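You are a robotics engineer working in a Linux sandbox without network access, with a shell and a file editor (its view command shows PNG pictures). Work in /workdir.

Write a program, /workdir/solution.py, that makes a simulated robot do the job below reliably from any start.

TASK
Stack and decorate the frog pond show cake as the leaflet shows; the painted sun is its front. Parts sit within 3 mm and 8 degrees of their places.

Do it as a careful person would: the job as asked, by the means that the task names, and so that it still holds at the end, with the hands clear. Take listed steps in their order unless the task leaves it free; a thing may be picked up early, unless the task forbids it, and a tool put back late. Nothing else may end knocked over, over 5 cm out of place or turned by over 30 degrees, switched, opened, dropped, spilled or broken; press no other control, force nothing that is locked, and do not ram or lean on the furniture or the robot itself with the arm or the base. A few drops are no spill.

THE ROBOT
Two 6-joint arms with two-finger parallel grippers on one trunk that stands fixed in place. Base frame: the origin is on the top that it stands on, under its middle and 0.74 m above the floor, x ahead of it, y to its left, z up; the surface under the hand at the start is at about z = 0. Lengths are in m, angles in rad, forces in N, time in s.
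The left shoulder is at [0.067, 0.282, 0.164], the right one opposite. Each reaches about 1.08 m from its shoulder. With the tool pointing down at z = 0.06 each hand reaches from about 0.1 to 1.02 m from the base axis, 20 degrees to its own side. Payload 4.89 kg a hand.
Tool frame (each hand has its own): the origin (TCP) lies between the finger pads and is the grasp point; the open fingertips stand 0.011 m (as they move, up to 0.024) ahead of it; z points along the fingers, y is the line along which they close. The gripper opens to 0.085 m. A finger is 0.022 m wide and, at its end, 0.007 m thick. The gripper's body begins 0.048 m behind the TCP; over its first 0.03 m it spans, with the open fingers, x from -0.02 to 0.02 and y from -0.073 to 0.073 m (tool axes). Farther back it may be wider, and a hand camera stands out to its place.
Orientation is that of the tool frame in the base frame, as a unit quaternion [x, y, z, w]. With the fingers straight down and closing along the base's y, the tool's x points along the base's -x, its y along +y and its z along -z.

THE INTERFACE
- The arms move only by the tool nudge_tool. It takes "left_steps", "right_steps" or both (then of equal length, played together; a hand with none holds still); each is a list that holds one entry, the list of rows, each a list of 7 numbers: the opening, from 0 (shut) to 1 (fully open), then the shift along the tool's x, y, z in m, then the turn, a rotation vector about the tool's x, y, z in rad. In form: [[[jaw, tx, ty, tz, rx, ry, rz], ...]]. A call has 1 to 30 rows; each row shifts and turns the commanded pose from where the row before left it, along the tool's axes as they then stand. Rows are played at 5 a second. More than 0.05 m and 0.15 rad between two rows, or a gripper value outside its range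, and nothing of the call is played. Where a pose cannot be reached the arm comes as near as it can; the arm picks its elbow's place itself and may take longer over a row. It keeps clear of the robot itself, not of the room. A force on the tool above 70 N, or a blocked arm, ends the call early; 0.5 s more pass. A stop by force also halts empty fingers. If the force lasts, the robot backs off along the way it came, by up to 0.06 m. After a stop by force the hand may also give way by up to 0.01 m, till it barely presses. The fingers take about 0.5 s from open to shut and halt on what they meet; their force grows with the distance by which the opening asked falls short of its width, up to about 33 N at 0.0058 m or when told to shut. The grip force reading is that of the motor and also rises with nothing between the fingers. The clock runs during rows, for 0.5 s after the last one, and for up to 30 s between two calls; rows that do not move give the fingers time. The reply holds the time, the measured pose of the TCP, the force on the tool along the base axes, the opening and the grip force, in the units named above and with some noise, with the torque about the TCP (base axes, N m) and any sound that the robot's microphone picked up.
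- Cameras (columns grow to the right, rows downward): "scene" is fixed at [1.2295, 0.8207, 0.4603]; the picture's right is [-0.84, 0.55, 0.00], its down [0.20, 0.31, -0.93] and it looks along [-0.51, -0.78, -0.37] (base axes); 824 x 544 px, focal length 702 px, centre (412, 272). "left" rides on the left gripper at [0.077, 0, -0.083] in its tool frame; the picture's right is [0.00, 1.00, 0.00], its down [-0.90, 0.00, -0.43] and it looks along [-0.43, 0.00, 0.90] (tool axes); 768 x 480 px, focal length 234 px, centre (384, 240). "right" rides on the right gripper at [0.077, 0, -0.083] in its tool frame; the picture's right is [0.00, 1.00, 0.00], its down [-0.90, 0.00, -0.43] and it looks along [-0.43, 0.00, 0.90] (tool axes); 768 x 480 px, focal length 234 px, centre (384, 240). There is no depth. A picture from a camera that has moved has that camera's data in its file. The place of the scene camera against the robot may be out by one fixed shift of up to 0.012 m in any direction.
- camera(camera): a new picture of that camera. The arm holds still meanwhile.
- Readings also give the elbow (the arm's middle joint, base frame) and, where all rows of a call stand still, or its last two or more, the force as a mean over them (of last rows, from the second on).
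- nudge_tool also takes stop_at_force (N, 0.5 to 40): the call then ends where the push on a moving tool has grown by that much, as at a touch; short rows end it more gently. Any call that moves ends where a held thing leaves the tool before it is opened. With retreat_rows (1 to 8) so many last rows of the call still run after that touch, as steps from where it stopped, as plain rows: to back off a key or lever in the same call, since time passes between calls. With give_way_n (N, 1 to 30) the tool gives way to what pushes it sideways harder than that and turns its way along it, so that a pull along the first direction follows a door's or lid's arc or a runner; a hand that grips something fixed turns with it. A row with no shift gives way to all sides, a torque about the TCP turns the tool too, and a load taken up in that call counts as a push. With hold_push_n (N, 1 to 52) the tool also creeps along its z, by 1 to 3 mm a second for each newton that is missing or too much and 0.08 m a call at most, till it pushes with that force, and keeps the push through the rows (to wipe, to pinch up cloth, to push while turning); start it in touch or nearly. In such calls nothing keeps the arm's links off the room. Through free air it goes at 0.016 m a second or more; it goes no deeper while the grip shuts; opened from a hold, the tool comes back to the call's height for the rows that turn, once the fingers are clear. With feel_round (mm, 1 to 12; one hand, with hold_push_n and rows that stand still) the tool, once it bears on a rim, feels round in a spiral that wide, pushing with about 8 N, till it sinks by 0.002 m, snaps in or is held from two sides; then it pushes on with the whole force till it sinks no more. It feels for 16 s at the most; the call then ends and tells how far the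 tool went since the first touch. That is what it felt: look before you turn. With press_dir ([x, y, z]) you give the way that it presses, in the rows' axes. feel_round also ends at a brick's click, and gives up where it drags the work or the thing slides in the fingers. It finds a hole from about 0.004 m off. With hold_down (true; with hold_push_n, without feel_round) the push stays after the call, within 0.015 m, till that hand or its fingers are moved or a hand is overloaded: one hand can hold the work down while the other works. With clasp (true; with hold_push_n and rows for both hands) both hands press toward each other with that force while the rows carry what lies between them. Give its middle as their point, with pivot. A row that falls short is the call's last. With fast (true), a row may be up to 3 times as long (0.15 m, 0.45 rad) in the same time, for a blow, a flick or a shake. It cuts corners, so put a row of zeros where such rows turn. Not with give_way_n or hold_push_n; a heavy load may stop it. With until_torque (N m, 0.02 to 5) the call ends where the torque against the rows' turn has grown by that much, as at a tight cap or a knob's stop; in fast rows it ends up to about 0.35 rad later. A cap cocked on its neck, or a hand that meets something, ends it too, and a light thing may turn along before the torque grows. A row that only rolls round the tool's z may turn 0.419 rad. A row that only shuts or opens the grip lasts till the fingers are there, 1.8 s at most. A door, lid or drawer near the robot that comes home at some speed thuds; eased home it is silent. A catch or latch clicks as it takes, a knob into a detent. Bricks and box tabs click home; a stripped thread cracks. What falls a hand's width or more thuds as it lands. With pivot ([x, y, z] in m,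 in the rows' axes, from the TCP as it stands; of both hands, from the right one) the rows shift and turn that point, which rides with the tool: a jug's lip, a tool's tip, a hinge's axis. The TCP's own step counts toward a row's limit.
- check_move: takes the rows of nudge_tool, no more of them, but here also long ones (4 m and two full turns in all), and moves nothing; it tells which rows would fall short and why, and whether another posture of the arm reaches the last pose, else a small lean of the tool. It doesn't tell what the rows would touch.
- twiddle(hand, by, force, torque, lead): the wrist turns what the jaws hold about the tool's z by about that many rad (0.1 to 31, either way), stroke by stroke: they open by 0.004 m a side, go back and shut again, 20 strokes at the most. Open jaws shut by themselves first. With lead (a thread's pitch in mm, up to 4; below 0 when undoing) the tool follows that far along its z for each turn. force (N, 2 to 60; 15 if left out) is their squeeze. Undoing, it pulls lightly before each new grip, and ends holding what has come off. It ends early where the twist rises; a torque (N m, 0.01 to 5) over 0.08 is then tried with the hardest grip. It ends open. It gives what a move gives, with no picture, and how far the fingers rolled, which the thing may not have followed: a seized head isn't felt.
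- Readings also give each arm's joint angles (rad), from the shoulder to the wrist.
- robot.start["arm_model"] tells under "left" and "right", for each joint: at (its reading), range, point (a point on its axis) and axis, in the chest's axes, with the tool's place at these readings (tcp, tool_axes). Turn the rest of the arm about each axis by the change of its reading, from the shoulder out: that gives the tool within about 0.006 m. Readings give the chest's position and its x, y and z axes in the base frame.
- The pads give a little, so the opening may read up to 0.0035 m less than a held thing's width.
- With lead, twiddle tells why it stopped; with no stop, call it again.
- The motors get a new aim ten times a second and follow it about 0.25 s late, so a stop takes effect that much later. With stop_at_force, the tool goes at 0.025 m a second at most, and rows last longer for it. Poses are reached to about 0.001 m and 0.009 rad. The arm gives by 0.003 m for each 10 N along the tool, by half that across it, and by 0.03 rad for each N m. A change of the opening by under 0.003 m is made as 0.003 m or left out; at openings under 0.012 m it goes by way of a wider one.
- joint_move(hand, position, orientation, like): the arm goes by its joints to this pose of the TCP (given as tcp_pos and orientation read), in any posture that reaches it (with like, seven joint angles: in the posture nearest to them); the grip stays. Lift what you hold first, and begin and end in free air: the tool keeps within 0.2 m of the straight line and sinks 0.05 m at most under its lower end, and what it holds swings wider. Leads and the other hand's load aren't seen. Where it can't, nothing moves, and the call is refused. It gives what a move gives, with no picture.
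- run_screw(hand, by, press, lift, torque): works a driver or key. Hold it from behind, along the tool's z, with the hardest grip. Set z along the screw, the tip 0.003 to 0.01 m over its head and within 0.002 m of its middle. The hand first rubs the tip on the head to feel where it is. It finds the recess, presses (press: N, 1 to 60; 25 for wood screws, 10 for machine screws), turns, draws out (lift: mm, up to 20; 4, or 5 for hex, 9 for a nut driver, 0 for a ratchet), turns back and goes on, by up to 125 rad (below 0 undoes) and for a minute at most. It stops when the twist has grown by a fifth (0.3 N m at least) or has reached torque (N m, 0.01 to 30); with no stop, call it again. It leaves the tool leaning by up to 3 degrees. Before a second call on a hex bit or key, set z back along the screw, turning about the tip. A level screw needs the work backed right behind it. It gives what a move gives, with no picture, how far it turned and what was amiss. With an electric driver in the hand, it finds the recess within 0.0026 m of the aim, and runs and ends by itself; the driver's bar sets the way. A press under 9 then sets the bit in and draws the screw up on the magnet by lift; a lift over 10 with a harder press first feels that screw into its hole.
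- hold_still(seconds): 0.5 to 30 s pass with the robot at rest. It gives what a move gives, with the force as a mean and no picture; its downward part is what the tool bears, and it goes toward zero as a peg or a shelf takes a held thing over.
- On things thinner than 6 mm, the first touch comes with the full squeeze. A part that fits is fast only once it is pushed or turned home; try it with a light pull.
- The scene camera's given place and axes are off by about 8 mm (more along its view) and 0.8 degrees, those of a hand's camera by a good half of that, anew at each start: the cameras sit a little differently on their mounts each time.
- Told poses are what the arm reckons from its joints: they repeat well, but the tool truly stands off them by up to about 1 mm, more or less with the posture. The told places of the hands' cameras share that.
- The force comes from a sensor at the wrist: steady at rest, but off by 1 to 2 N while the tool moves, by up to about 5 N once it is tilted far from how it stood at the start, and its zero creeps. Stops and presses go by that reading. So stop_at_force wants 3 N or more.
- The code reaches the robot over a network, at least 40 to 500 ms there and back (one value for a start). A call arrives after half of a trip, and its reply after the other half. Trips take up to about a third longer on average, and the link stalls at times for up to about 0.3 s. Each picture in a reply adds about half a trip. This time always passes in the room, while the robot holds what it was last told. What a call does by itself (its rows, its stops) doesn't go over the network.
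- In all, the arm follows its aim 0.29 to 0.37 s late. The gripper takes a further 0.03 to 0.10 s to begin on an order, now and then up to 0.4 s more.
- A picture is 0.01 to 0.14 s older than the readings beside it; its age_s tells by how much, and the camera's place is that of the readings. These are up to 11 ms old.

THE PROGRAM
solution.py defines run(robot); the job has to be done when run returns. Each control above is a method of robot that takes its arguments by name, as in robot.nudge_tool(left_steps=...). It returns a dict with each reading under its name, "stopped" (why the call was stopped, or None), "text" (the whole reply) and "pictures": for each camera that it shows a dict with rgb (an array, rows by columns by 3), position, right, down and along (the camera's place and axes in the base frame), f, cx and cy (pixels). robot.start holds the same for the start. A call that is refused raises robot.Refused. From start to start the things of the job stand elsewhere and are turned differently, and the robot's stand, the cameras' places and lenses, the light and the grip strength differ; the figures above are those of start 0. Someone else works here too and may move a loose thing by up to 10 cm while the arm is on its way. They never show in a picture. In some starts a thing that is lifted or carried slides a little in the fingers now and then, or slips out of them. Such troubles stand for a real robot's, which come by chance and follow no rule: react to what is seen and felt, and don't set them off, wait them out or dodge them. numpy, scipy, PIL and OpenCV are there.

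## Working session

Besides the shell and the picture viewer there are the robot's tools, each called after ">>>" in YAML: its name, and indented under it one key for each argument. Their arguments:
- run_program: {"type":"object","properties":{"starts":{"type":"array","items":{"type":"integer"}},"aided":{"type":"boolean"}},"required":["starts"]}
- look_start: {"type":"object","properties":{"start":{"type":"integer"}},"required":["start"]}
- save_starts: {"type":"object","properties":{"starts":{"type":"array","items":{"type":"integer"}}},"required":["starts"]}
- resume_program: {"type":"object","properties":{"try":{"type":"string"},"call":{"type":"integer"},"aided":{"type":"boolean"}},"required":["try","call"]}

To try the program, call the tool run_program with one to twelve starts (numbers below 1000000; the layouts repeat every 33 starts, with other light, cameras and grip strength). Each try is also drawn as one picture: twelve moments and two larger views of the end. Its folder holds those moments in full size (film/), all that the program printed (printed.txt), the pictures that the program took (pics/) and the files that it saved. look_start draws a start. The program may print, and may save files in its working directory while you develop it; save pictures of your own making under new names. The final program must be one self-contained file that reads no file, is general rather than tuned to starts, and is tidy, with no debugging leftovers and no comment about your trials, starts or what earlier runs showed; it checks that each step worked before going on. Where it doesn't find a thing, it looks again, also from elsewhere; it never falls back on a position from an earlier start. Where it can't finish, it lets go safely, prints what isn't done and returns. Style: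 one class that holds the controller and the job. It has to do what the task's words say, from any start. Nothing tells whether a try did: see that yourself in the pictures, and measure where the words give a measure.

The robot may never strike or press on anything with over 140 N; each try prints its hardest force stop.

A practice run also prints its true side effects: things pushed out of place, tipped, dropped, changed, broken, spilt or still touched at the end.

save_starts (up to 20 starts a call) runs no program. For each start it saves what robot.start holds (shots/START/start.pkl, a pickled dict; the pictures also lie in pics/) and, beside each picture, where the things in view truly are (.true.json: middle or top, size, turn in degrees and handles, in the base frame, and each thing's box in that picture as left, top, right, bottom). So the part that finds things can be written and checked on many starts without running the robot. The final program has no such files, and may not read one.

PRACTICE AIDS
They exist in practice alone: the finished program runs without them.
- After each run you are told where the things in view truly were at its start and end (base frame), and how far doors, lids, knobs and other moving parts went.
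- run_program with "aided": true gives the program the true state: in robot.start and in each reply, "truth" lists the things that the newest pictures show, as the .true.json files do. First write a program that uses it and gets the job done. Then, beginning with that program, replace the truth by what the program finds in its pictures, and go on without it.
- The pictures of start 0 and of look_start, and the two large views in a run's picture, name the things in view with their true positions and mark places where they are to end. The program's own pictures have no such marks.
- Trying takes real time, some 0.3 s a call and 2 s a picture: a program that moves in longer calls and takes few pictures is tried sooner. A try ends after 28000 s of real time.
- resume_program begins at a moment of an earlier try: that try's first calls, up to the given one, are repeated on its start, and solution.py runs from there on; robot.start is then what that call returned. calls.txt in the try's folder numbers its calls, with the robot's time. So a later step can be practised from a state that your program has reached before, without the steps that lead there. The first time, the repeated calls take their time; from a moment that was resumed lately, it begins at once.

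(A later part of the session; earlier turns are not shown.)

```bash
cd /workdir/dev; cat src/30_models.py src/50_parts.py
```

```text
# ---------------------------------------------------------------- the things of the job

# A colour is a box in (log red/green, log blue/green, brightness), each taken against the
# table's pink, with the softness of its edges.
COLOURS = {
    "green": ((-9, -0.28), (-9, -0.22), (0.0, 9), 0.20),
    "magenta": ((0.15, 0.5), (-0.01, 0.25), (0.08, 9), 0.10),
    "crimson": ((0.33, 9), (0.16, 9), (-1, 9), 0.12),
    "white": ((-0.42, -0.055), (-0.13, 0.14), (0.0, 9), 0.06),
    "brown": ((0.11, 9), (-9, -0.09), (0.0, 0.62), 0.08),
    "teal": ((-9, -0.5), (-0.13, 0.12), (0.3, 9), 0.05),
    "yellow": ((-0.26, -0.02), (-9, -0.28), (0.4, 9), 0.05),
    "rose": ((0.075, 9), (-0.01, 9), (0.0, 9), 0.05),
    "pond": ((-9, -0.24), (-9, 9), (0.3, 9), 0.05),
    "wood": ((-0.06, 0.16), (-9, -0.17), (0.4, 9), 0.03),
    "table": ((-0.07, 0.09), (-0.07, 0.07), (0.3, 9), 0.02),
}
ALL_COLOURS = tuple(COLOURS)


def holes_round(radius, degrees, bore, height=0.0):
    """Holes on a circle, each as (x, y, z, radius)."""
    return [(*(radius * level(np.radians(angle)) + Z * height), bore) for angle in degrees]


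NARROW_BORE, WIDE_BORE, SOCKET_BORE = 0.0032, 0.0062, 0.0066

# The cake's frame lies in its top, with y toward the bank and the sun at -y.
CAKE_TOP, CAKE_RADIUS, DRUM_RADIUS = 0.082, 0.096, 0.121
BANK = holes_round(0.068, range(38, 143, 26), 0.03)
PILLAR_HOLES = holes_round(0.0396, (45, 135, 225, 315), WIDE_BORE)
PAD_HOLES = holes_round(0.077, (0, 216, 288), NARROW_BORE)
LILY_HOLES = holes_round(0.077, (180, 252, 324), NARROW_BORE)
BULRUSH_HOLES = holes_round(0.077, (90, 58, 122), NARROW_BORE)
CAKE_HOLES = PILLAR_HOLES + PAD_HOLES + LILY_HOLES + BULRUSH_HOLES
PILLAR_TOPS = holes_round(0.0396, (45, 135, 225, 315), SOCKET_BORE, 0.050)
TIER_HOLES = holes_round(0.040, (0, 90, 180, 270), NARROW_BORE, 0.062)
CANDLE_HOLES = holes_round(0.040, (0, 90, 180, 270), NARROW_BORE, 0.104)
FROG_HOLE = (0, 0, 0.150, WIDE_BORE)
DOWEL_TOP = (0, 0, 0.135)
TABLE_LENGTH, LEAFLET_SIZE, LEAFLET_LEAN = 1.2, (0.424, 0.306), np.radians(30)
BOARDS = [
    Record(half=(0.119, 0.089), height=0.024,
           holes=[(x, y, 0, NARROW_BORE) for x in (-0.093, 0.031, 0.093) for y in (-0.062, 0, 0.062)]
           + [(-0.031, 0, 0, WIDE_BORE)]),
    Record(half=(0.104, 0.049), height=0.028,
           holes=[(x, y, 0, WIDE_BORE if x < 0 else NARROW_BORE)
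                  for x in (-0.081, -0.027, 0.027, 0.081) for y in (-0.027, 0.027)])]


def turned(colour, *profile, share=1.0):
    """A convex turned shape from (radius, height) pairs in mm."""
    return np.vstack([ring(radius, height) for radius, height in profile]) * MM, colour, share


def egg(colour, middle, radii, share=1.0):
    """An ellipsoid, in mm."""
    ball = np.vstack([ring(np.cos(a), np.sin(a), 14) for a in np.linspace(-1.4, 1.4, 8)])
    return (ball * radii + middle) * MM, colour, share


def peg(radius, length):
    return turned("white", (radius * 0.6, 0), (radius, 3.5), (radius, length))


SPINS = np.radians(np.arange(0, 360, 15))
LEANS = np.arange(-180, 180, 15)


def grips_of(leans=LEANS, slides=(0, -6, 6), shares=(1, 0.6, 0.3)):
    """Grips as (effort, lean of the part in the hand, slide along the pads, share of the full depth)."""
    return sorted((1.2 * min(lean ** 2, 1.2 * abs(lean)) + 0.03 * abs(slide) + 1.2 * (1 - share), lean, slide * MM, share)
                  for lean in np.radians(leans) for slide in slides for share in shares)


FINE_GRIPS = grips_of(range(-180, 180, 5), (0, -4, 4, -8, 8))


def handle_of(width, height, depth, *grips):
    """A place to grip a part: its width, its height on the part and how far the fingertips go past it, in mm."""
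    return Record(width=width * MM, height=height * MM, depth=depth * MM, grips=grips_of(*grips))


PEG_HANDLE = handle_of(6, 5.5, 6, np.union1d(LEANS, (-140, -130, -125, 125, 130, 140)), (0, -4, 4, -7, 7))


def kind(name, colours, shapes, hull, sure=0.6, **more):
    """A kind of part: its look, its hull as cylinders (radius, from, to) in mm, and a likeness that leaves no doubt."""
    hull = np.array(hull) * MM
    points = np.vstack([shape[0] for shape in shapes])
    ends = np.cumsum([0] + [len(shape[0]) for shape in shapes])
    middle = Z * hull[:, 2].max() / 2
    skin = np.vstack([ring(radius, height, 8 + int(radius / MM)) for radius, low, high in hull
                      for height in np.linspace(low, high, 2 + int((high - low) / 0.008))])
    return Record(name=name, colours=colours, shapes=shapes, hull=hull, points=points, middle=middle,
                  balls=bunched(np.column_stack([skin, np.zeros(len(skin))])),
                  spans=[slice(*span) for span in zip(ends, ends[1:])],
                  middles=np.array([shape[0].mean(0) for shape in shapes]),
                  radius=np.linalg.norm(points - middle, axis=1).max(), height=hull[:, 2].max(),
                  sure=sure, likeness=0.75 * sure,
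                  **{"round": True, "signs": colours[:1], "doubt": 0.06, "bore": NARROW_BORE, **more})


PILLAR = kind(
    "pillar", ("white",),
    [turned("white", (3, 0), (4.7, 3.5), (4.7, 18)), turned("white", (10.3, 18), (10.3, 21.7)),
     turned("white", (6.2, 21.7), (6.2, 58.4)), turned("white", (9.5, 58.4), (9.5, 68.2))],
    [(6, 0, 18), (10.5, 18, 22), (7.5, 22, 56), (10, 56, 68)], seen_at=36 * MM, lying=(90,),
    sure=0.72, handle=handle_of(20.4, 62, 10), peg=18 * MM, bore=WIDE_BORE)
PAD = kind(
    "lily pad", ("green", "white"),
    [peg(3, 18), turned("green", (10, 18), (14.6, 20.3), (15.2, 28.2))],
    [(3, 0, 18), (15.5, 18, 28)], seen_at=23 * MM, lying=(57, 90, 180),
    sure=0.75, handle=handle_of(30.6, 24, 3.4), peg=18 * MM)
LILY = kind(
    "water lily", ("magenta", "green", "white"),
    [peg(2.6, 18), turned("green", (5.3, 18), (10.9, 23.2), (10.9, 24)),
     turned("magenta", (8.6, 23.4), (11.8, 25.9), (11.8, 27.7)),
     turned("magenta", (7, 27.7), (10.5, 32.5)), egg(None, (0, 0, 31.1), (5.6, 5.6, 1))],
    [(3, 0, 18), (14, 18, 35)], seen_at=27 * MM, lying=(65, 90, 180),
    sure=0.55, signs=("magenta", "green"), handle=handle_of(28, 26, 5), peg=18 * MM)
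BULRUSH = kind(
    "bulrush", ("brown", "green"),
    [turned(None, (1.8, 0), (3, 3.5), (3, 16)), turned("green", (4.7, 16), (4.7, 17.9), (1.5, 24)),
     turned("green", (1.5, 24), (1.5, 52.8)), turned("brown", (3, 52.8), (5.5, 56.4), (5.5, 79.3), (3, 82.9)),
     turned("green", (1.2, 82.9), (0.7, 90.1))],
    [(3, 0, 16), (6, 16, 22), (3, 22, 52), (6, 52, 82), (1.5, 82, 91)], seen_at=67 * MM, lying=(90,),
    sure=0.42, handle=handle_of(12.5, 68, 12), peg=16 * MM)
CANDLE = kind(
    "candle", ("crimson",),
    [peg(3, 13), turned("white", (6.5, 13), (7, 17.4)), turned("crimson", (4.2, 18.5), (4.2, 52.3), share=0.62),
     turned("crimson", (4.2, 52.3), (4.2, 58.6))],
    [(3, 0, 13), (7, 13, 18), (5, 18, 59), (1, 59, 62)], seen_at=37 * MM, lying=(92,),
    sure=0.45, peg=13 * MM,
    handle=handle_of(10.1, 51, 12, np.union1d(LEANS, range(-35, 36, 5)), (0, -4, 4, -8, 8), (1, 0.6, 0.3, 0)))
FROG = kind(
    "frog", ("green",),
    [peg(6, 14), egg("green", (0, 4.1, 25.6), (15.2, 13.9, 8.9)), egg("green", (0, -5.5, 33.8), (14, 11.2, 7.8))]
    + [shape for side in (-1, 1) for shape in (
        egg("green", (side * 7.5, -6.2, 43.2), 3.9), egg("white", (side * 7.5, -10.8, 43.5), 2.2),
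        egg("green", (side * 12.7, 4.2, 18.9), (5.1, 10.6, 5.8)), egg("green", (side * 9.8, -11.6, 15), (4.5, 4.5, 3)))],
    [(6, 0, 12), (19, 12, 34), (15, 34, 48)], seen_at=28 * MM, lying=(75,),
    sure=0.68, handle=handle_of(35.3, 26, 8), peg=12 * MM, bore=WIDE_BORE, round=False)
MIDDLE_TIER = kind(
    "middle tier", ("yellow",),
    [turned("white", (56, 8), (56, 11.7)), turned("yellow", (50.4, 11.7), (50.4, 59.5), share=0.5),
     turned("white", (49.8, 59.5), (49.8, 61.4)), turned("yellow", (48.2, 61.4), (48.2, 62)),
     turned("white", (5.5, 62), (5.5, 93.5))],
    [(46, 0, 8), (56, 8, 15), (52, 15, 63), (6, 63, 93)], seen_at=58 * MM, lying=(),
    handle=handle_of(12, 80, 11), peg=8 * MM, bore=None, doubt=1)
SMALL_TIER = kind(
    "small tier", ("rose",),
    [turned("white", (26.5, 0), (26.5, 5)), turned("rose", (24.9, 5), (24.9, 43.8)),
     turned("white", (27.2, 43.8), (27.2, 45.3)), turned("rose", (23.8, 45.3), (23.8, 46))],
    [(27, 0, 46)], seen_at=34 * MM, lying=(90,),
    handle=handle_of(54.3, 30, 10), peg=31 * MM, bore=None, doubt=0.1)
STOCK = [(MIDDLE_TIER, 1), (SMALL_TIER, 1), (BULRUSH, 3), (CANDLE, 4), (PILLAR, 4),
         (LILY, 3), (PAD, 3), (FROG, 1)]


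def kinds_showing(colour):
    return [part_kind for part_kind, _ in STOCK if colour in part_kind.signs]


def hull_of(part_kind, frame):
    colours = {shape[1] for shape in part_kind.shapes if shape[1]}
    if colours & {"magenta", "rose", "crimson"}:
        colours |= {"magenta", "rose"}
    colours.add("teal")
    return [solid(frame @ pose(Z * (low + high) / 2), (radius, (high - low) / 2), tuple(colours))
            for radius, low, high in part_kind.hull]


def upright(frame):
    return frame[2, 2] > 0.9


def spun(frame, angle):
    return frame @ pose(rotation=turn(Z * angle))


HOVER, LIFT, LAY_HEIGHT, RELEASE_GAP = 0.04, 0.04, 0.004, 0.007
PICK_GAPS = 0.012, 0.006


def grip_on(handle, lean, slide, share):
    """A part's frame in the tool's, for one of the grips."""
    point = (slide, 0, tip_reach(handle.width) - share * handle.depth)
    return pose(point, turn(Y * lean) @ pointing_down(0)) @ pose(-Z * handle.height)


def grip_spins(part, fine):
    """The turns about its axis at which a part may be taken: a lying one only with fingers about level."""
    x, y, z = part.frame[2, :3]
    if abs(z) > 0.9:
        return np.append(SPINS, SPINS + SPINS[1] / 2) if fine else SPINS
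    slants = (0, 10, -10, 20, -20, 30, -30) if fine else (0, 20, -20)
    return np.radians([slant + half for slant in slants for half in (0, 180)]) - np.arctan2(y, x)


def grabs_at(part, floor):
    """Tool poses that span a part from any level direction, however it lies, each with the part's width there."""
    head, skin = carry(part.frame, Z * part.kind.seen_at), carry(part.frame, part.kind.balls[:, :3])
    for yaw in SPINS:
        across = level(yaw + np.pi / 2)
        extent = (skin - head) @ across
        for lean in np.radians(range(-45, 46, 15)) if np.ptp(extent) < 0.06 else ():
            rotation = pointing_down(yaw) @ turn(Y * lean)
            depth = min(0.008, (head[2] - floor - 0.0035 - 0.011 * abs(np.sin(lean))) / np.cos(lean))
            for slide in (0, -0.005, 0.005) if depth > 0 else ():
                middle = head + across * (extent.max() + extent.min()) / 2 + slide * rotation[:, 0]
                yield backed(pose(middle, rotation), tip_reach(np.ptp(extent)) - depth), np.ptp(extent)


def standoff(part_kind, in_hand):
    """How far short of home a pegged part is let go, so that the fingertips stay off the surface."""
    tips = carry(inverse(in_hand), [(x, 0, tip_reach(part_kind.handle.width)) for x in (-0.011, 0.011)])
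    return max(0, part_kind.peg + 2.5 * MM - tips[:, 2].min()) if part_kind.bore else 0


def site_for(part_kind, base, mouth, marks, spins=SPINS):
    """A place for a part on a base. Its foot enters at the point `mouth`; the holes `marks` show the way."""
    return Record(kind=part_kind, base=base, seat=pose(np.array(mouth[:3]) - Z * part_kind.peg), marks=marks,
                  spins=spins, depth=part_kind.peg, handle=part_kind.handle, price=0, filled=False)


def seats_of(sites):
    """All frames that a part may take in some sites, each with its site."""
    return [(site, spun(site.base.frame @ site.seat, spin)) for site in sites for spin in site.spins]


def hover_pose(site, seat, in_hand):
    return shifted(seat, Z * (site.depth + HOVER)) @ inverse(in_hand)


def sits_in(part, site):
    """Whether a part is in its place in a site."""
    off = inverse(site.base.frame @ site.seat) @ part.frame
    return (np.linalg.norm(carry(off, Z * part.kind.seen_at) - Z * part.kind.seen_at) < 3 * MM
            and angle_between(Z, off[:3, 2]) < 0.1 and (part.kind.round or abs(heading(off)) < 0.09))


def sheet_of(foot):
    """The frame in the leaflet's face at the middle of its foot, with z up the sheet."""
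    return foot @ pose(rotation=turn(-Y * LEAFLET_LEAN))


def pushed(foot, side, way):
    """The leaflet's frame once its end on one side has been pushed forward and inward, which also turns it."""
    corner = pose(Y * side * LEAFLET_SIZE[0] / 2)
    return shifted(spun(foot @ corner, -2 * side * np.linalg.norm(way)) @ inverse(corner), way)


PECKS = [np.zeros(3)] + [point for radius, count in ((0.0017, 6), (0.0033, 12)) for point in ring(radius, 0, count)]


# ---------------------------------------------------------------- finding parts

WINDOW, FINE = 64, 3


def lens(view):
    return np.array([[view.f, 0, view.centre[0]], [0, view.f, view.centre[1]], [0, 0, 1]])


def telling(view, shape, step, colours, bodies, middle=None):
    """Per colour, the pixels (every `step`th) where known solids neither show it nor hide `middle`."""
    origin = view.frame[:3, 3]
    rows, columns = np.mgrid[step // 2:shape[0]:step, step // 2:shape[1]:step]
    rays = np.column_stack([columns.ravel(), rows.ravel(), np.ones(rows.size)])
    rays = rays @ (view.frame[:3, :3] @ np.linalg.inv(lens(view))).T
    rays /= np.linalg.norm(rays, axis=1, keepdims=True)
    depth = np.full(len(rays), np.inf)
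    tells = np.tile([colour in ("green", "magenta", "crimson", "rose") for colour in colours], (len(rays), 1))
    for body in bodies:
        way = body.frame[:3, 3] - origin
        near = np.flatnonzero(way @ way - (rays @ way) ** 2 < (body.reach + 0.004) ** 2)
        if not len(near):
            continue
        distance = entry(body, origin, rays[near], 2 * MM)
        first = distance < depth[near]
        hides = middle is not None and np.diff(
            distance_to(body, np.array([middle, middle + MM * unit(origin - middle)])))[0] < 0
        depth[near[first]] = distance[first]
        tells[near[first]] = [not hides and colour not in body.colours for colour in colours]
    return tells.reshape(*rows.shape, len(colours))


def shrunk(image):
    return cv2.resize(image, (WINDOW, WINDOW), interpolation=cv2.INTER_AREA).reshape(WINDOW, WINDOW, -1)


def window_on(view, middle, radius, colours, bodies):
    """A close-up from a view round a point: its camera, its colour mattes and where they count."""
    size, way = WINDOW * FINE, middle - view.frame[:3, 3]
    window = Record(frame=pose(view.frame[:3, 3], swing(view.frame[:3, 2], way) @ view.frame[:3, :3]),
                    f=size / 2 * np.linalg.norm(way) / radius, centre=np.full(2, (size - 1) / 2),
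                    colours=colours)
    warp = lens(view) @ view.frame[:3, :3].T @ window.frame[:3, :3] @ np.linalg.inv(lens(window))
    colour, free, unclipped = (
        cv2.warpPerspective(image, warp, (size, size), flags=cv2.INTER_LINEAR | cv2.WARP_INVERSE_MAP)
        for image in (view.colour, view.free, view.unclipped))
    window.seen = shrunk(np.dstack([matte(colour, name) for name in colours]))
    sound = shrunk(np.dstack([free & unclipped if name in ("white", "rose", "magenta") else free for name in colours]))
    window.counts = (telling(window, (size, size), FINE, colours, bodies, middle) & (sound > 0)).astype(np.float32)
    return window


def windows_on(views, middle, radius, colours, bodies, most=4):
    """Close-ups round a point from the nearest views that show it."""
    views = [view for view in views if shows(view, middle, reach=radius / 3)]
    views.sort(key=lambda view: np.linalg.norm(view.frame[:3, 3] - middle))
    return [window_on(view, middle, radius + 8 * MM, colours, bodies) for view in views[:most]]


def drawn(window, part_kind, frame, floor):
    """The mattes that a part would show in a window; what lies below `floor` is hidden."""
    image = np.zeros((WINDOW * FINE, WINDOW * FINE, len(window.colours)), np.uint8)
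    points = carry(frame, part_kind.points)
    points[:, 2] = np.maximum(points[:, 2], floor)
    pixels = project(window, points)
    distances = np.linalg.norm(carry(frame, part_kind.middles) - window.frame[:3, 3], axis=1)
    for index in np.argsort(-distances):
        _, colour, share = part_kind.shapes[index]
        paint(image, pixels[part_kind.spans[index]], [255 * share * (name == colour) for name in window.colours])
    return shrunk(image) * np.float32(1 / 255)


def likeness(windows, part_kind, frame, floor=-1.0):
    """How well a part explains the windows (0 to 1), and how many views' worth of it can be judged."""
    common = either = judged = 0.0
    for window in windows:
        model = drawn(window, part_kind, frame, floor)
        near = cv2.dilate(model.max(2), np.ones((9, 9)))[..., None] > 0.3
        common += (np.minimum(model, window.seen) * window.counts).sum()
        either += (np.maximum(model, window.seen * near) * window.counts).sum()
        judged += (model * window.counts).sum() / max(model.sum(), 1)
    return common / max(either, 1), judged


def freedom(shifts=(), turns=()):
    """Ways for a part to move, as rows of shift and turn; each is given as (direction, leeway)."""
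    return np.array([np.append(axis * leeway, (0, 0, 0)) for axis, leeway in shifts]
                    + [np.append((0, 0, 0), axis * leeway) for axis, leeway in turns])


def fit_part(windows, part_kind, frame, ways, floor=-1.0, blurs=(3, 3, 2, 2, 1.2, 1.2, 1.2), pivot=None):
    """Move a part's frame in the given ways until its drawing matches the windows."""
    pivot = carry(frame, part_kind.middle) if pivot is None else pivot
    probes = 0.6 * MM / (np.linalg.norm(ways[:, :3], axis=1)
                         + np.linalg.norm(ways[:, 3:], axis=1) * part_kind.radius / 2)

    def moved(amounts):
        change = amounts @ ways
        return pose(pivot + change[:3], turn(change[3:])) @ pose(-pivot) @ frame

    def misfit(amounts, blur):
        trial = moved(amounts)
        return np.concatenate([
            cv2.GaussianBlur((drawn(window, part_kind, trial, floor) - window.seen) * window.counts,
                             (0, 0), blur).ravel() for window in windows])

    amounts = np.zeros(len(ways))
    for blur in blurs:
        here = misfit(amounts, blur)
        slopes = np.array([(misfit(amounts + step, blur) - misfit(amounts - step, blur)) / (2 * step.sum())
                           for step in np.diag(probes)])
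        curvature = slopes @ slopes.T + np.eye(len(ways))
        step = np.linalg.solve(curvature, -slopes @ here - amounts)
        step /= max(1, np.abs(step / probes).max() / (4 * blur))
        amounts = min((amounts + step * size for size in (0.4, 1, 2)),
                      key=lambda trial: (misfit(trial, blur) ** 2).sum() + trial @ trial)
    return moved(amounts)


def any_way(part_kind, frame, shift=0.02, rise=0.02, tilt=0.5):
    first, second, axis = frame[:3, :3].T
    turns = [(Z, 0.5), (unit(np.cross(axis, Z)), tilt)] if abs(axis[2]) < 0.9 else [(first, tilt), (second, tilt)]
    return freedom([(X, shift), (Y, shift), (Z, rise)], turns + [(axis, 0.5)] * (not part_kind.round))


def lowest(part_kind, frame):
    """The height at which a part touches what it rests on."""
    points = part_kind.balls[:, :3] if abs(frame[2, 2]) > 0.9 or abs(frame[2, 2]) < 0.1 else part_kind.points
    return carry(frame, points)[:, 2].min()


def attitudes(part_kind):
    """The ways in which a part may have come to rest."""
    spins = [np.eye(3)] if part_kind.round else [turn(Z * spin) for spin in np.arange(8) * np.pi / 4]
    return spins + [turn(Z * yaw) @ turn(Y * np.radians(tilt)) @ spin for tilt in part_kind.lying
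                    for yaw in np.arange(1 if tilt == 180 else 8) * np.pi / 4 for spin in spins]


def recognise(views, point, kinds, bodies, ground, again=True):
    """The kind and frame of the part that best explains the views round a point, and how well."""
    colours = tuple(dict.fromkeys(colour for part_kind in kinds for colour in part_kind.colours))
    witnesses = windows_on(views, point, max(part_kind.radius for part_kind in kinds) * 1.2, colours, bodies, 6)
    windows = witnesses[:3]
    if not windows:
        return None
    floor, ray = ground(point), unit(point - windows[0].frame[:3, 3])
    results = []
    for part_kind in kinds:
        def resting(rotation, depth=0.0):
            frame = pose(point - part_kind.seen_at * rotation[:, 2], rotation)
            return shifted(frame, ray * (floor - depth - lowest(part_kind, frame)) / min(ray[2], -0.4))

        guesses = [resting(rotation) for rotation in attitudes(part_kind)]
        guesses += [resting(guess[:3, :3], part_kind.peg) for guess in guesses if floor > 0.02 and guess[2, 2] > 0.99]
        guesses.sort(key=lambda guess: -likeness(windows, part_kind, guess, floor)[0] - 0.3 * (abs(guess[2, 2]) > 0.99))
        for guess in guesses[:6 if part_kind.round else 16]:
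            ways = any_way(part_kind, guess, rise=0.002, tilt=0.1)
            frame = fit_part(windows, part_kind, guess, ways, floor, (3, 3, 2, 1.2))
            score, judged = likeness(witnesses, part_kind, frame, floor)
            score = score * min(judged / 0.6, 1) + min(part_kind.doubt / 2, 0.1) * (frame[2, 2] > 0.98)
            results.append(Record(kind=part_kind, frame=frame, score=score))
    best = max(results, key=lambda result: result.score)
    centre = carry(best.frame, Z * best.kind.seen_at)
    if again and best.score > 0.3 and (abs(ground(centre) - floor) > 0.004 or np.linalg.norm(centre - point) > 0.012):
        return recognise(views, centre, kinds, bodies, ground, again=False)
    return best


def blobs(views, colour, bodies):
    """Points where a colour shows that known solids do not explain, the surest first."""
    masks = []
    for view in views:
        tells = telling(view, view.free.shape, 3, (colour, "table"), bodies).all(2).astype(np.uint8)
        tells = cv2.erode(cv2.resize(tells, view.free.shape[::-1], interpolation=cv2.INTER_NEAREST), np.ones((3, 3)))
        masks.append(((tells & view.free) > 0, opened(matte(view.colour, colour) * view.unclipped > 0.5, 3)))
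    heights = np.arange(0.004, 0.1, 0.003)
    found = []
    for view, (tells, shown) in zip(views, masks):
        _, _, stats, centres = cv2.connectedComponentsWithStats((tells & shown).astype(np.uint8))
        for area, centre in zip(stats[1:, 4], centres[1:]):
            ray = sight(view, centre)
            if ray[2] > -0.35:
                continue
            reach = min(view.frame[2, 3] / -ray[2], *(entry(body, view.frame[:3, 3], ray[None], 0)[0] for body in bodies))
            distances = reach + heights / ray[2]
            size = area * (distances[5] / view.f) ** 2 * (ray @ view.frame[:3, 2]) ** 3
            if size < 50 * MM ** 2:
                continue
            points = view.frame[:3, 3] + np.outer(distances, ray)
            votes = -0.6 * heights - 2.0 * np.abs(heights - 0.025)
            for other, (other_tells, other_shown) in zip(views, masks):
                if other is not view:
                    pixels = project(other, points)[:, ::-1].T
                    counts, agrees = (ndimage.map_coordinates(mask.view(np.uint8), pixels, order=0)
                                      for mask in (other_tells, other_shown))
                    votes = votes + counts * (1.5 * agrees - 0.5)
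            votes = ndimage.gaussian_filter1d(votes, 1.5, mode="nearest")
            found.append((votes.max() + size / 0.0005, points[votes.argmax()]))
    return [point for weight, point in sorted(found, key=lambda item: -item[0]) if weight > -0.2]
```

```bash
cd /workdir/dev; cat lg.py; cat d10.py; cat hooks.py; cat sum.sh sh.sh sh2.sh; ls ../runs | tail -30
```

```text
from core import *
import core,pickle,glob,json,os,sys,time
from PIL import Image
from vu import sheet
np.set_printoptions(precision=4,suppress=True,linewidth=200)
KINDS={k.name:k for k,_ in STOCK}
class Fake:
    def __init__(s,st,pic): s.start=st['reading'];s.pic=pic
    def camera(s,camera): return {'pictures':{camera:s.pic}}
class Run:
    def __init__(s,name):
        s.dir=sorted(glob.glob(f'/workdir/runs/{name}'))[-1];s.L=pickle.load(open(s.dir+'/log.pkl','rb'))
        s.files=sorted((f for f in glob.glob(s.dir+'/pics/*.png') if not os.path.basename(f).startswith('000_')),key=lambda f:int(os.path.basename(f).split('_')[0]))
    def builder(s,i=-1,pic=None):
        st=pickle.loads(pickle.dumps(s.L[i]['state']));b=CakeBuilder(Fake(st,pic))
        for k in('opening','mount','offset','cake','table','leaflet','boards','marks','unseen','mishaps'):
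            if k in st: setattr(b,k,st[k])
        if isinstance(b.leaflet,np.ndarray): b.leaflet=Record(frame=b.leaflet,doubt=0.002)
        b.parts=[Record(**{**p,'kind':KINDS[p['kind']]}) for p in st['parts']]
        if b.leaflet and not hasattr(b.leaflet,"home"): b.leaflet.home=b.leaflet.frame
        b.held={h:None if j is None else b.parts[j] for h,j in st['held'].items()}
        return b
    def rgb(s,i): return np.array(Image.open(s.files[i]).convert('RGB'))
    def view(s,i):
        e=s.L[i];pic=dict(e['pic'],rgb=s.rgb(i));b=s.builder(i,pic);f=s.L[-1]['state'];b.mount,b.offset=f['mount'],f['offset']
        v=b.look(e['hand']) if e['hand']!='scene' else view_of(pic);v.rgb=pic['rgb'];v.hand=e['hand']
        if e['hand']!='scene': v.tool=b.tool(e['hand'])
        return v
def outline(v,parts=(),bodies=(),k=2):
    im=cv2.resize(v.rgb,None,fx=k,fy=k,interpolation=cv2.INTER_CUBIC)
    def poly(P,c):
        if ((P-v.frame[:3,3])@v.frame[:3,2]).min()<0.02: return
        px=(project(v,P)+.5)*k-.5;cv2.polylines(im,[cv2.convexHull((np.clip(px,-3000,3000)*8).astype(np.int32))],True,c,1,cv2.LINE_AA,3)
    for p in parts:
        for sh in p.kind.shapes: poly(carry(p.frame,sh[0]),(0,0,255))
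    for b in bodies:
        h=b.half;poly(carry(b.frame,np.vstack([ring(h[0],-h[1]),ring(h[0],h[1])]) if len(h)==2 else h*(2*np.indices((2,2,2)).reshape(3,-1).T-1)),(255,0,0))
    return im
def crop(v,pt,size=0.05,parts=(),px=300):
    c=project(v,pt);r=size*v.f/np.linalg.norm(pt-v.frame[:3,3]);k=px/(2*r)
    w=Record(frame=v.frame,f=v.f*k,centre=(v.centre-c)*k+px/2)
    w.rgb=cv2.warpAffine(v.rgb,np.array([[k,0,px/2-k*c[0]],[0,k,px/2-k*c[1]]]),(px,px),flags=cv2.INTER_CUBIC)
    return outline(w,parts,k=1)
def deg(f): return round(np.degrees(angle_between(Z,f[:3,2])),1)
def tri(obs):
    A=np.zeros((3,3));b=np.zeros(3)
    for v,px in obs:
        d=sight(v,np.array(px,float));M=np.eye(3)-np.outer(d,d);A+=M;b+=M@v.frame[:3,3]
    return np.linalg.solve(A,b)
def panel(v,p,bodies,floor=-1,px=192):
    m=carry(p.frame,p.kind.middle);w=window_on(v,m,p.kind.radius+8*MM,p.kind.colours,bodies)
    warp=lens(v)@v.frame[:3,:3].T@w.frame[:3,:3]@np.linalg.inv(lens(w))
    rgb=cv2.warpPerspective(v.rgb,warp,(192,192),flags=cv2.INTER_CUBIC|cv2.WARP_INVERSE_MAP);rgb=(255*(rgb/255.)**0.7).astype(np.uint8)
    def c(a): a=np.dstack([a,np.zeros((WINDOW,WINDOW,3))])[...,:3];return cv2.resize((a*200).astype(np.uint8)+(50*(1-w.counts.min(2)))[...,None].astype(np.uint8),(192,192),interpolation=cv2.INTER_LINEAR)
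    return cv2.resize(np.vstack([rgb,c(w.seen),c(drawn(w,p.kind,p.frame,floor))]),(px,3*px))
def truth(start):
    T=[]
    for f in glob.glob(f'/workdir/shots/{start%33}/pics/*.true.json'):
        for t in json.load(open(f))['things']:
            if not any(t['name']==u['name'] and t['centre']==u['centre'] for u in T): T.append(t)
    return T
def picks(r):
    """(pic index of last pick view, hand, kind) from the notes"""
    import re
    return [(int(m[1]),m[2],m[3].strip()) for m in re.finditer(r'PICK \S+ pic(\d+) (\w+) ([a-z ]+)\[',open(r.dir+'/notes.txt').read())]
from lg import *
r=Run(sys.argv[1]);ims=[]
for a in sys.argv[2:]:
    i=int(a);v=r.view(i);b=r.builder(i);h=v.hand;p=b.held[h]
    if p:
        p.frame=v.tool@p.in_hand; q=r.builder(i+1).held[h]
        pt=carry(p.frame,p.kind.middle);print(i,'in_hand',p.in_hand[:3,3],round(180-deg(p.in_hand)),'tool',v.tool[:3,3],v.tool[:3,2], 'gap',b.gap(h))
    else:
        q=r.builder(i+1).held[h]
        b2=r.builder(i+1); p=min(b.parts,key=lambda p:np.linalg.norm(p.frame[:3,3]-q.frame[:3,3])) if q else min(b.parts,key=lambda p:np.linalg.norm(p.frame[:2,3]-v.tool[:2,3]));p=q or p
        pt=carry(p.frame,p.kind.middle)
    ims.append(np.vstack([crop(v,pt,0.045,[],260),crop(v,pt,0.045,[p],260)]))
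Image.fromarray(np.hstack(ims)).save('/workdir/v/a.png')


# ---- practice hooks
import pickle, time, traceback
np.set_printoptions(precision=4, suppress=True, linewidth=200)
KINDS = {k.name: k for k, _ in STOCK}
LOG = []; SETBACKS = []
def note(*a):
    with open('notes.txt', 'a') as f: print(*a, file=f)
def snapshot(b):
    ps = [{**vars(p), 'kind': p.kind.name} for p in b.parts]
    for p in ps:
        p.pop('site', None)
    return pickle.loads(pickle.dumps(dict(parts=ps, held={h: next((i for i, p in enumerate(b.parts) if p is b.held[h]), None) for h in HANDS},
        reading={k: v for k, v in b.reading.items() if k not in ('pictures', 'text', 'arm_model')},
        **{k: getattr(b, k) for k in ('opening', 'mount', 'offset', 'cake', 'table', 'leaflet', 'boards', 'marks', 'unseen', 'mishaps')})))
class Spy:
    def __init__(s, r): s.r = r; s.n = 0; s.start = r.start; s.Refused = r.Refused
    def __getattr__(s, k):
        def f(**kw):
            if s.b.reading['time'] > 2100 or len(SETBACKS) > 11: raise RuntimeError('practice cap')
            o = getattr(s.r, k)(**kw); s.n += 1
            if k == 'camera':
                P = dict(o['pictures'][kw['camera']]); P.pop('rgb')
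                LOG.append(dict(n=s.n, hand=kw['camera'], pic=P, by=[f.name for f in traceback.extract_stack()[-5:-1]], state=snapshot(s.b)))
            elif o.get('stopped'): note('  call', s.n, 'STOP', o['stopped'])
            return o
        return f
def run(robot):
    spy = Spy(robot); b = spy.b = CakeBuilder(spy)
    t = time.process_time()
    try:
        main(b)
    except Exception:
        note(traceback.format_exc()); print(traceback.format_exc()[-300:])
    finally:
        LOG.append(dict(n=spy.n, hand=None, state=snapshot(b))); pickle.dump(LOG, open('log.pkl', 'wb'))
        note('cpu', round(time.process_time() - t), 'sim', b.reading['time'], 'calls', spy.n, 'pics', len(LOG))
def traced(name, after):
    f = getattr(CakeBuilder, name)
    def g(self, *a, **k):
        pre = dict(cake=self.cake and self.cake.frame.copy(), ih={h: p and p.in_hand.copy() for h, p in self.held.items()}, n=self.robot.n)
        if name == 'aim': pre['base'] = a[0].base.frame.copy()
        o = f(self, *a, **k); after(self, o, pre, *a); return o
    setattr(CakeBuilder, name, g)
mm = lambda v: (np.asarray(v) * 1e3).round(1)
dg = lambda f: round(np.degrees(angle_between(Z, f[:3, 2])), 1)
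traced("pick", lambda b, o, pre, pl: (lambda h, p: note(f'PICK {pre["n"]}-{b.robot.n} pic{len(LOG)-1}', h, p.kind.name, mm(p.frame[:3, 3]), dg(p.frame), 'sc', round(p.score, 2), 'lean', round(180 - dg(p.in_hand)), 'spin', round(np.degrees(np.arctan2(p.in_hand[1, 1], p.in_hand[1, 0]))), 'gap', mm(b.gap(h)), 'Fz', round(b.force(h)[2], 1)))(pl.hand, pl.part))
traced("check_grip", lambda b, o, pre, h, v, *fl: note(f'  grip pic{len(LOG)-1}', mm((b.held[h].in_hand - pre['ih'][h])[:3, 3]), np.degrees(turn_of(b.held[h].in_hand[:3, :3] @ pre['ih'][h][:3, :3].T)).round(1), 'sc', round(b.held[h].score, 2)))
traced('aim', lambda b, o, pre, s, v: note('  aim', o, mm((s.base.frame - pre['base'])[:3, 3])))
traced('insert', lambda b, o, pre, h, home, d, sh: note('  in', mm((b.tool(h) - home)[:3, 3]), 'F', b.force(h).round(1), 'calls', b.robot.n - pre['n']))
traced('find_cake_again', lambda b, o, pre, h, v: note('CAKE', b.robot.n, mm((b.cake.frame - pre['cake'])[:3, 3])))
traced('forget', lambda b, o, pre, p: note('FORGET', b.robot.n, f'pic{len(LOG)-1}', p.kind.name, mm(p.frame[:3, 3]), round(p.score, 2)))
traced('confirm', lambda b, o, pre, h, p, s: note('  conf', b.known(p), f'pic{len(LOG)-1}', round(p.score, 2), mm((inverse(s.base.frame @ s.seat) @ p.frame)[:3, 3]), 'cake' if s.base is b.cake else 'BOARD', 't', round(b.reading['time'])))
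traced('refit', lambda b, o, pre, p, v: note('  refit', o, p.kind.name, f'pic{len(LOG)-1}', mm(p.frame[:3, 3]), dg(p.frame), round(p.score, 2)))
traced('search', lambda b, o, pre, s, v: note('SEARCH', b.robot.n, f'pic{len(LOG)-1}', 'missing', [k.name for k in b.missing()], 't', round(b.reading['time'])))
traced("choose", lambda b, o, pre, s: note("NOPLAN") if o is None else note('CHOOSE', o.hand, o.part.kind.name, mm(o.part.frame[:3, 3]), dg(o.part.frame), 'cost', round(o.cost, 2), 'cake' if o.sites[0].base is b.cake else 'BOARD' if o.sites[0].depth else 'TABLE', 'cpu', round(time.process_time())))
_print = print
def print(*a, **k):
    _print(*a, **k)
    if not k: note('PRINT', *a); SETBACKS.append(a)
traced('push_leaflet', lambda b, o, pre, h, st, d: note('LEAFLET', h, d, mm((b.leaflet.frame - b.leaflet.home)[:3, 3]), round(np.degrees(heading(b.leaflet.frame) - heading(b.leaflet.home)), 1), b.leaflet.doubt))
traced('unblock', lambda b, o, pre, s: note('UNBLOCK', o.hand, 'fine' if b.fine else '', 'GRAB' if o.widths[1] == OPEN else '', round(o.cost, 1), 'cpu', round(time.process_time())))
for s in $2; do echo "== $s"; sh sh.sh ../runs/$1_start$s/notes.txt | grep -v "^FORGET [345][0-9] \|^SEARCH [345][0-9] \|^CHOOSE.*cost [345]\...\? cake\|^PICK.* 0.0 sc.*lean [0-3]\|^PRINT.*was stopped" | cut -c1-125; done
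grep -v "CRASH\|force on the tool changed\|refit True\|aim True\|  in \|  grip\|^CHOOSE.*cost [012]\...\? cake\|conf True.*cake\|^PICK.*lean [01]5\? " $1 | uniq -c | sed "s/^ *1 //" | cut -c1-170 | awk '/^END/{e=e" | "$0;next}{print}END{gsub(/END /,"",e);print e}'
# notes from a given line pattern on, compact
sed -n "/$2/,\$p" $1 | sed 's/  call [0-9]* STOP stopped in row [0-9]* (.* hand): the force on the tool changed.*/T/' | grep -v "^ *File\|^  *[\^~]\|Traceback\|^    [a-z*]\|^$\|During\|run_path\|refit True" | uniq -c | sed "s/^ *1 //" | cut -c1-140 | awk '/T$/{printf "%s;", $1=="T"?"T":$1"T"; next}{print}' | head -${3:-70}
013_start30
013_start32
014_start28
014_start31
015_start46
015_start47
015_start48
015_start49
015_start50
015_start51
016_start46
016_start48
016_start50
017_start52
017_start57
017_start60
017_start67
017_start73
018_start53
018_start54
018_start55
018_start56
018_start58
018_start59
019_start61
019_start62
019_start63
019_start64
019_start65
019_start66
```

```bash
cd /workdir/dev; cat src/10_geom.py | sed -n 1,157p; cat src/20_robot.py
```

```text
# ---------------------------------------------------------------- geometry

def unit(v):
    return v / np.linalg.norm(v)


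def turn(vector):
    """Matrix of a rotation vector."""
    return cv2.Rodrigues(np.asarray(vector, float))[0]


def turn_of(matrix):
    """Rotation vector of a matrix."""
    return Rotation.from_matrix(matrix).as_rotvec()


def angle_between(u, v):
    return np.arctan2(np.linalg.norm(np.cross(u, v)), u @ v)


def swing(u, v):
    """The least rotation that takes direction u to direction v."""
    axis = np.cross(u, v)
    if np.linalg.norm(axis) < 1e-9:
        axis = np.cross(u, X if abs(u[0]) < 0.9 else Y)
    return turn(unit(axis) * angle_between(u, v))


def pose(position=(0, 0, 0), rotation=np.eye(3)):
    matrix = np.eye(4)
    matrix[:3, :3], matrix[:3, 3] = rotation, position
    return matrix


def inverse(frame):
    return pose(-frame[:3, :3].T @ frame[:3, 3], frame[:3, :3].T)


def carry(frame, points):
    """Points given in a frame, in the frame's parent."""
    return np.asarray(points) @ frame[:3, :3].T + frame[:3, 3]


def shifted(frame, shift):
    return pose(frame[:3, 3] + shift, frame[:3, :3])


def backed(frame, distance):
    """A tool pose drawn back along its own axis."""
    return shifted(frame, -distance * frame[:3, 2])


def heading(frame):
    return np.arctan2(frame[1, 0], frame[0, 0])


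def level(angle):
    """The level direction at this angle from x."""
    return np.array([np.cos(angle), np.sin(angle), 0.0])


def pointing_down(yaw):
    return turn(Z * yaw) @ np.diag([-1.0, 1.0, -1.0])


def line(start, end, step=0.045, turn_step=0.135):
    """Poses on the straight way from one pose to another, without the first."""
    spin = turn_of(start[:3, :3].T @ end[:3, :3])
    way = end[:3, 3] - start[:3, 3]
    count = int(np.ceil(max(np.linalg.norm(way) / step, np.linalg.norm(spin) / turn_step) - 1e-6))
    return [pose(start[:3, 3] + way * t, start[:3, :3] @ turn(spin * t))
            for t in np.arange(1, count + 1) / count]


def ring(radius, height, count=24):
    angles = np.arange(count) * 2 * np.pi / count
    return np.stack([radius * np.cos(angles), radius * np.sin(angles), np.full(count, height)], 1)


def solid(frame, half, colours=()):
    """A box (three half sizes) or an upright cylinder (radius, half height) about a frame."""
    return Record(frame=frame, half=np.array(half, float), colours=colours, reach=np.linalg.norm(half))


def distance_to(body, points):
    """Signed distance of points from a solid."""
    local = (points - body.frame[:3, 3]) @ body.frame[:3, :3]
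    if len(body.half) == 2:
        local = np.stack([np.hypot(local[..., 0], local[..., 1]), local[..., 2]], -1)
    out = np.abs(local) - body.half
    return np.linalg.norm(np.maximum(out, 0), axis=-1) + np.minimum(out.max(-1), 0)


def entry(body, origin, rays, margin):
    """How far along rays they enter a solid that is grown by a margin; infinite where they miss."""
    start = (origin - body.frame[:3, 3]) @ body.frame[:3, :3]
    local = rays @ body.frame[:3, :3] + 1e-12
    half = body.half + margin
    flat = slice(2, 3) if len(half) == 2 else slice(0, 3)
    middle, depth = -start[flat] / local[:, flat], half[flat.start - 3:] / np.abs(local[:, flat])
    near, far = (middle - depth).max(1), (middle + depth).min(1)
    if len(half) == 2:
        square = (local[:, :2] ** 2).sum(1)
        middle = -local[:, :2] @ start[:2] / square
        depth = np.sqrt(np.maximum(middle ** 2 - (start[:2] @ start[:2] - half[0] ** 2) / square, 0))
        near, far = np.maximum(near, middle - depth), np.minimum(far, middle + depth)
    return np.where((0 < near) & (near < far), near, np.inf)


def packed(bodies):
    """Solids as arrays, to be measured against all at once."""
    frames = np.array([inverse(body.frame) for body in bodies])
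    return Record(rotation=frames[:, :3, :3], shift=frames[:, :3, 3:],
                  middle=np.array([body.frame[:3, 3] for body in bodies]),
                  reach=np.array([body.reach for body in bodies]),
                  round=np.array([[len(body.half) == 2] for body in bodies]),
                  half=np.array([np.insert(body.half, 1, 9) if len(body.half) == 2 else body.half for body in bodies]))


def distances(solids, chosen, points):
    """Signed distances of some packed solids from points in columns, the same for all or some for each."""
    local = np.abs(solids.rotation[chosen] @ points + solids.shift[chosen])
    local[:, 0] = np.sqrt(local[:, 0] ** 2 + solids.round[chosen] * local[:, 1] ** 2)
    out = local - solids.half[chosen, :, None]
    return np.sqrt((np.maximum(out, 0) ** 2).sum(1)) + np.minimum(out.max(1), 0)


def bunched(balls):
    """Balls (x, y, z, radius) in such an order that each dozen lies close together."""
    if len(balls) <= 12:
        return np.resize(balls, (12, 4))
    order = np.argsort(balls[:, np.ptp(balls[:, :3], axis=0).argmax()], kind="stable")
    return np.vstack([bunched(half) for half in np.split(balls[order], [12 * max(len(balls) // 24, 1)])])


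def clearances(balls, solids, cap):
    """Distances of bunched balls from those packed solids that are nearer than a cap, and the cap."""
    bunches = np.ascontiguousarray(balls.reshape(-1, 12, 4).transpose(0, 2, 1))
    points, radii = bunches[:, :3], bunches[:, 3]
    middles = points.mean(2)
    reach = (np.sqrt(((points - middles[..., None]) ** 2).sum(1)) + radii).max(1) + cap
    apart = solids.middle - np.minimum(np.maximum(solids.middle, middles.min(0)), middles.max(0))
    near = np.flatnonzero(np.sqrt((apart ** 2).sum(1)) < solids.reach + reach.max())
    body, bunch = np.nonzero(distances(solids, near, middles.T) < reach)
    least = np.full(len(near) + 1, cap)
    np.minimum.at(least, body, (distances(solids, near[body], points[bunch]) - radii[bunch]).min(1))
    return least


def balls_at(frame, balls):
    return np.column_stack([carry(frame, balls[:, :3]), balls[:, 3]])


def chain(start, end, radius, count):
    return np.column_stack([np.linspace(start, end, count), np.full(count, radius)])


# ---------------------------------------------------------------- the arms' shape

SHOULDER = np.array([0.06, 0.42, 0.164])
UPPER_ARM, FOREARM, WRIST_SIDE, WRIST_LINK, TOOL_LENGTH = 0.425, 0.392, 0.134, 0.1, 0.242
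CAMERA_IN_TOOL = np.array([0.077, 0.0, -0.083])
BEST_SIGHT, SIGHT_PAST_LOAD = np.array([(-0.26, 0.0, 0.966), (0.2, 0.0, 0.98)])
ARM_CLEARANCE = 0.012


def joints_for(hand, tool, slack=False):
    """Elbow-up posture for a tool pose, or None.

    It is given as the arm's bearing, the upper arm's lean, the elbow's bend,
    the wrist's pitch, its turn to the side and its roll.
    """
    side, along = HANDS[hand], tool[:3, 2]
    wrist = tool[:3, 3] - TOOL_LENGTH * along - SHOULDER * (1, side, 1)
    radius = np.hypot(wrist[0], wrist[1])
    if radius < (0.15 if slack else 0.25):
        return None
    bearing = np.arctan2(wrist[1], wrist[0]) + side * np.arcsin(WRIST_SIDE / radius)
    ahead, across = level(bearing), level(bearing + np.pi / 2)
    sideways = np.arcsin(min(max(along @ across, -1), 1))
    pitch = np.arctan2(-along @ ahead, -along[2])
    link = ahead * np.cos(pitch) - Z * np.sin(pitch)
    out, up = (wrist - WRIST_LINK * link) @ ahead, (wrist - WRIST_LINK * link)[2]
    cosine = (out ** 2 + up ** 2 - UPPER_ARM ** 2 - FOREARM ** 2) / (2 * UPPER_ARM * FOREARM)
    if not slack and not -0.9 < cosine < 0.95:
        return None
    bend = np.arccos(min(max(cosine, -1), 1))
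    lean = np.arctan2(out, up) - np.arctan2(FOREARM * np.sin(bend), UPPER_ARM + FOREARM * cosine)
    roll = np.arctan2(tool[:3, 1] @ link, -tool[:3, 0] @ link)
    joints = np.array([bearing, lean, bend, pitch, sideways, roll])
    return joints if slack or within_limits(joints) else None


def within_limits(joints, slack=False):
    _, lean, bend, pitch, sideways, roll = joints
    more = 0.04 * slack
    return abs(roll) < 2.85 + more and abs(sideways) < 1.2 + more and -0.3 - more < lean + bend - pitch < 3.9 + more


def strain(hand, joints):
    """A cost for postures that are stretched, leaning, twisted or far over on the other arm's side."""
    bearing, _, bend, pitch, sideways, roll = joints
    over = max(-HANDS[hand] * bearing - 0.65, 0)
    if over > 0.15:
        return np.inf
    return 0.3 * (pitch ** 2 + sideways ** 2) + 0.02 * roll ** 2 + 2 * max(0.7 - bend, 0) ** 2 + 10 * over


def arm_shape():
    """Balls that fill an arm, each as weights on the arm's points and directions, and its radius."""
    shoulder, elbow, cuff, inward, link, along, ahead, up = np.eye(8)
    knuckle = cuff + WRIST_SIDE * inward
    wrist = knuckle + WRIST_LINK * link
    rim = elbow + 0.193 * inward + ring(0.038, 0, 12)[:, :2] @ (ahead, up)
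    return np.vstack([
        chain(shoulder + 0.138 * inward, elbow + 0.138 * inward, 0.047, 23),
        np.column_stack([rim, np.full(len(rim), 0.027)]),
        chain(elbow + 0.157 * inward, elbow + 0.027 * inward, 0.06, 5),
        chain(elbow + 0.007 * inward, cuff + 0.007 * inward, 0.042, 14),
        chain(cuff - 0.013 * inward, knuckle, 0.047, 6),
        chain(knuckle - 0.015 * link, wrist, 0.043, 5),
        chain(wrist - 0.02 * along, wrist + 0.115 * along, 0.043, 7)])


ARM_SHAPE = arm_shape()


def arm_at(hand, joints):
    """The tool's pose in a posture, and balls that fill the arm; a stretched elbow's place is less sure."""
    bearing, lean, bend, pitch, sideways, roll = joints
    side = HANDS[hand]
    ahead, across = level(bearing), level(bearing + np.pi / 2)
    shoulder = SHOULDER * (1, side, 1)
    elbow = shoulder + UPPER_ARM * (ahead * np.sin(lean) + Z * np.cos(lean))
    cuff = elbow + FOREARM * (ahead * np.sin(lean + bend) + Z * np.cos(lean + bend))
    link, down = ahead * np.cos(pitch) - Z * np.sin(pitch), -Z * np.cos(pitch) - ahead * np.sin(pitch)
    along = down * np.cos(sideways) + across * np.sin(sideways)
    beside = across * np.cos(sideways) - down * np.sin(sideways)
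    axes = np.array([beside * np.sin(roll) - link * np.cos(roll), beside * np.cos(roll) + link * np.sin(roll), along])
    tool = pose(cuff - side * WRIST_SIDE * across + WRIST_LINK * link + TOOL_LENGTH * along, axes.T)
    points = ARM_SHAPE[:, :8] @ np.array([shoulder, elbow, cuff, -side * across, link, along, ahead, Z])
    return tool, np.column_stack([points, ARM_SHAPE[:, 8] + ARM_SHAPE[:, 1] * 0.003 / min(max(bend, 0.2), 1)])


def arm_solids(hand, joints):
    """Coarse solids round an arm and its gripper."""
    tool, balls = arm_at(hand, joints)
    return [solid(pose(ball[:3]), (ball[3], ball[3]), ALL_COLOURS) for ball in balls[::3]] + [
        solid(tool @ pose((0.018, 0, -0.05)), (0.078, 0.075, 0.075), ALL_COLOURS)]


def raised(hand, joints, height):
    """A posture leant back at the shoulder till the tool is about that high."""
    _, lean, bend, *_ = joints
    lever = UPPER_ARM * np.sin(lean) + FOREARM * np.sin(lean + bend)
    return joints - np.eye(6)[1] * np.clip((height - arm_at(hand, joints)[0][2, 3]) / max(lever, 0.25), 0, 0.7)


def joint_path(postures):
    """Closely spaced postures along straight stretches between some."""
    for start, end in zip(postures, postures[1:]):
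        count = int(np.ceil(np.linalg.norm((end - start) * (0.8, 0.8, 0.5, 0.3, 0.3, 0.2)) / 0.013))
        yield from np.linspace(start, end, count + 1)[1:]


def thinned(start, poses):
    """Those of closely spaced poses that make full rows."""
    kept = [start]
    for this, following in zip(poses, poses[1:]):
        if len(line(kept[-1], following)) > 1:
            kept.append(this)
    return kept[1:] + poses[-1:]


def tip_reach(gap):
    """How far the fingertips stand ahead of the TCP at an opening."""
    return np.sqrt(0.0575 ** 2 - (gap / 2 - 0.0057) ** 2) - 0.033


def gripper_blocks(gap):
    """The gripper as sheared blocks: x range, front and rear (y, y, z), point spacing, margin."""
    inner, tip = gap / 2 / MM, tip_reach(gap) / MM
    crank = np.array([62, -np.interp(gap, (0, 0.035, OPEN), (64, 73, 88))])
    fingers = [
        ((-11, 11), (inner, inner + 7.5, tip), (inner, inner + 7.5, tip - 37), 5, 0),
        ((-9, 9), (inner + 7.5, inner + 12, tip - 6), (inner + 7.5, inner + 13, tip - 37), 6, 0),
        ((-14, 14), (inner, inner + 14, tip - 37), (inner, inner + 32, tip - 46), 7, 1),
        ((-17, 17), (inner, inner + 32, tip - 46), (7, crank[0] + 6, crank[1]), 10, 1)]
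    blocks = fingers + [(x, (-a[0], -a[1], a[2]), (-b[0], -b[1], b[2]), step, margin)
                        for x, a, b, step, margin in fingers]
    return blocks + [
        ((-20, 20), (-24, 24, -48), (-44, 44, -90), 14, 1),
        ((-30, 30), (-30, 30, -100), (-30, 30, -125), 20, 4),
        ((-57, -33), (-19, 19, -83), (-19, 19, -125), 14, 3),
        ((62, 94), (-14, 14, -84), (-14, 14, -116), 16, 3)]


def block_points(block, dense):
    """Points over a gripper block's skin, or only its corners."""
    x, front, rear, step, _ = block
    sizes = x[1] - x[0], max(abs(front[1] - front[0]), abs(rear[1] - rear[0])), front[2] - rear[2]
    counts = [2 + int(size / step - 0.01) if dense else 2 for size in sizes]
    share = np.indices(counts).reshape(3, -1).T / (np.array(counts) - 1)
    u, v, w = share[np.any(share % 1 == 0, axis=1)].T
    near, far, depth = np.outer(front, 1 - w) + np.outer(rear, w)
    return np.column_stack([x[0] + u * (x[1] - x[0]), near + v * (far - near), depth]) * MM


@lru_cache(maxsize=None)
def gripper_balls(gap_mm):
    parts = [(block_points(block, True), block[4] * MM) for block in gripper_blocks(gap_mm * MM)]
    return np.vstack([bunched(np.column_stack([points, np.full(len(points), margin)])) for points, margin in parts])
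```

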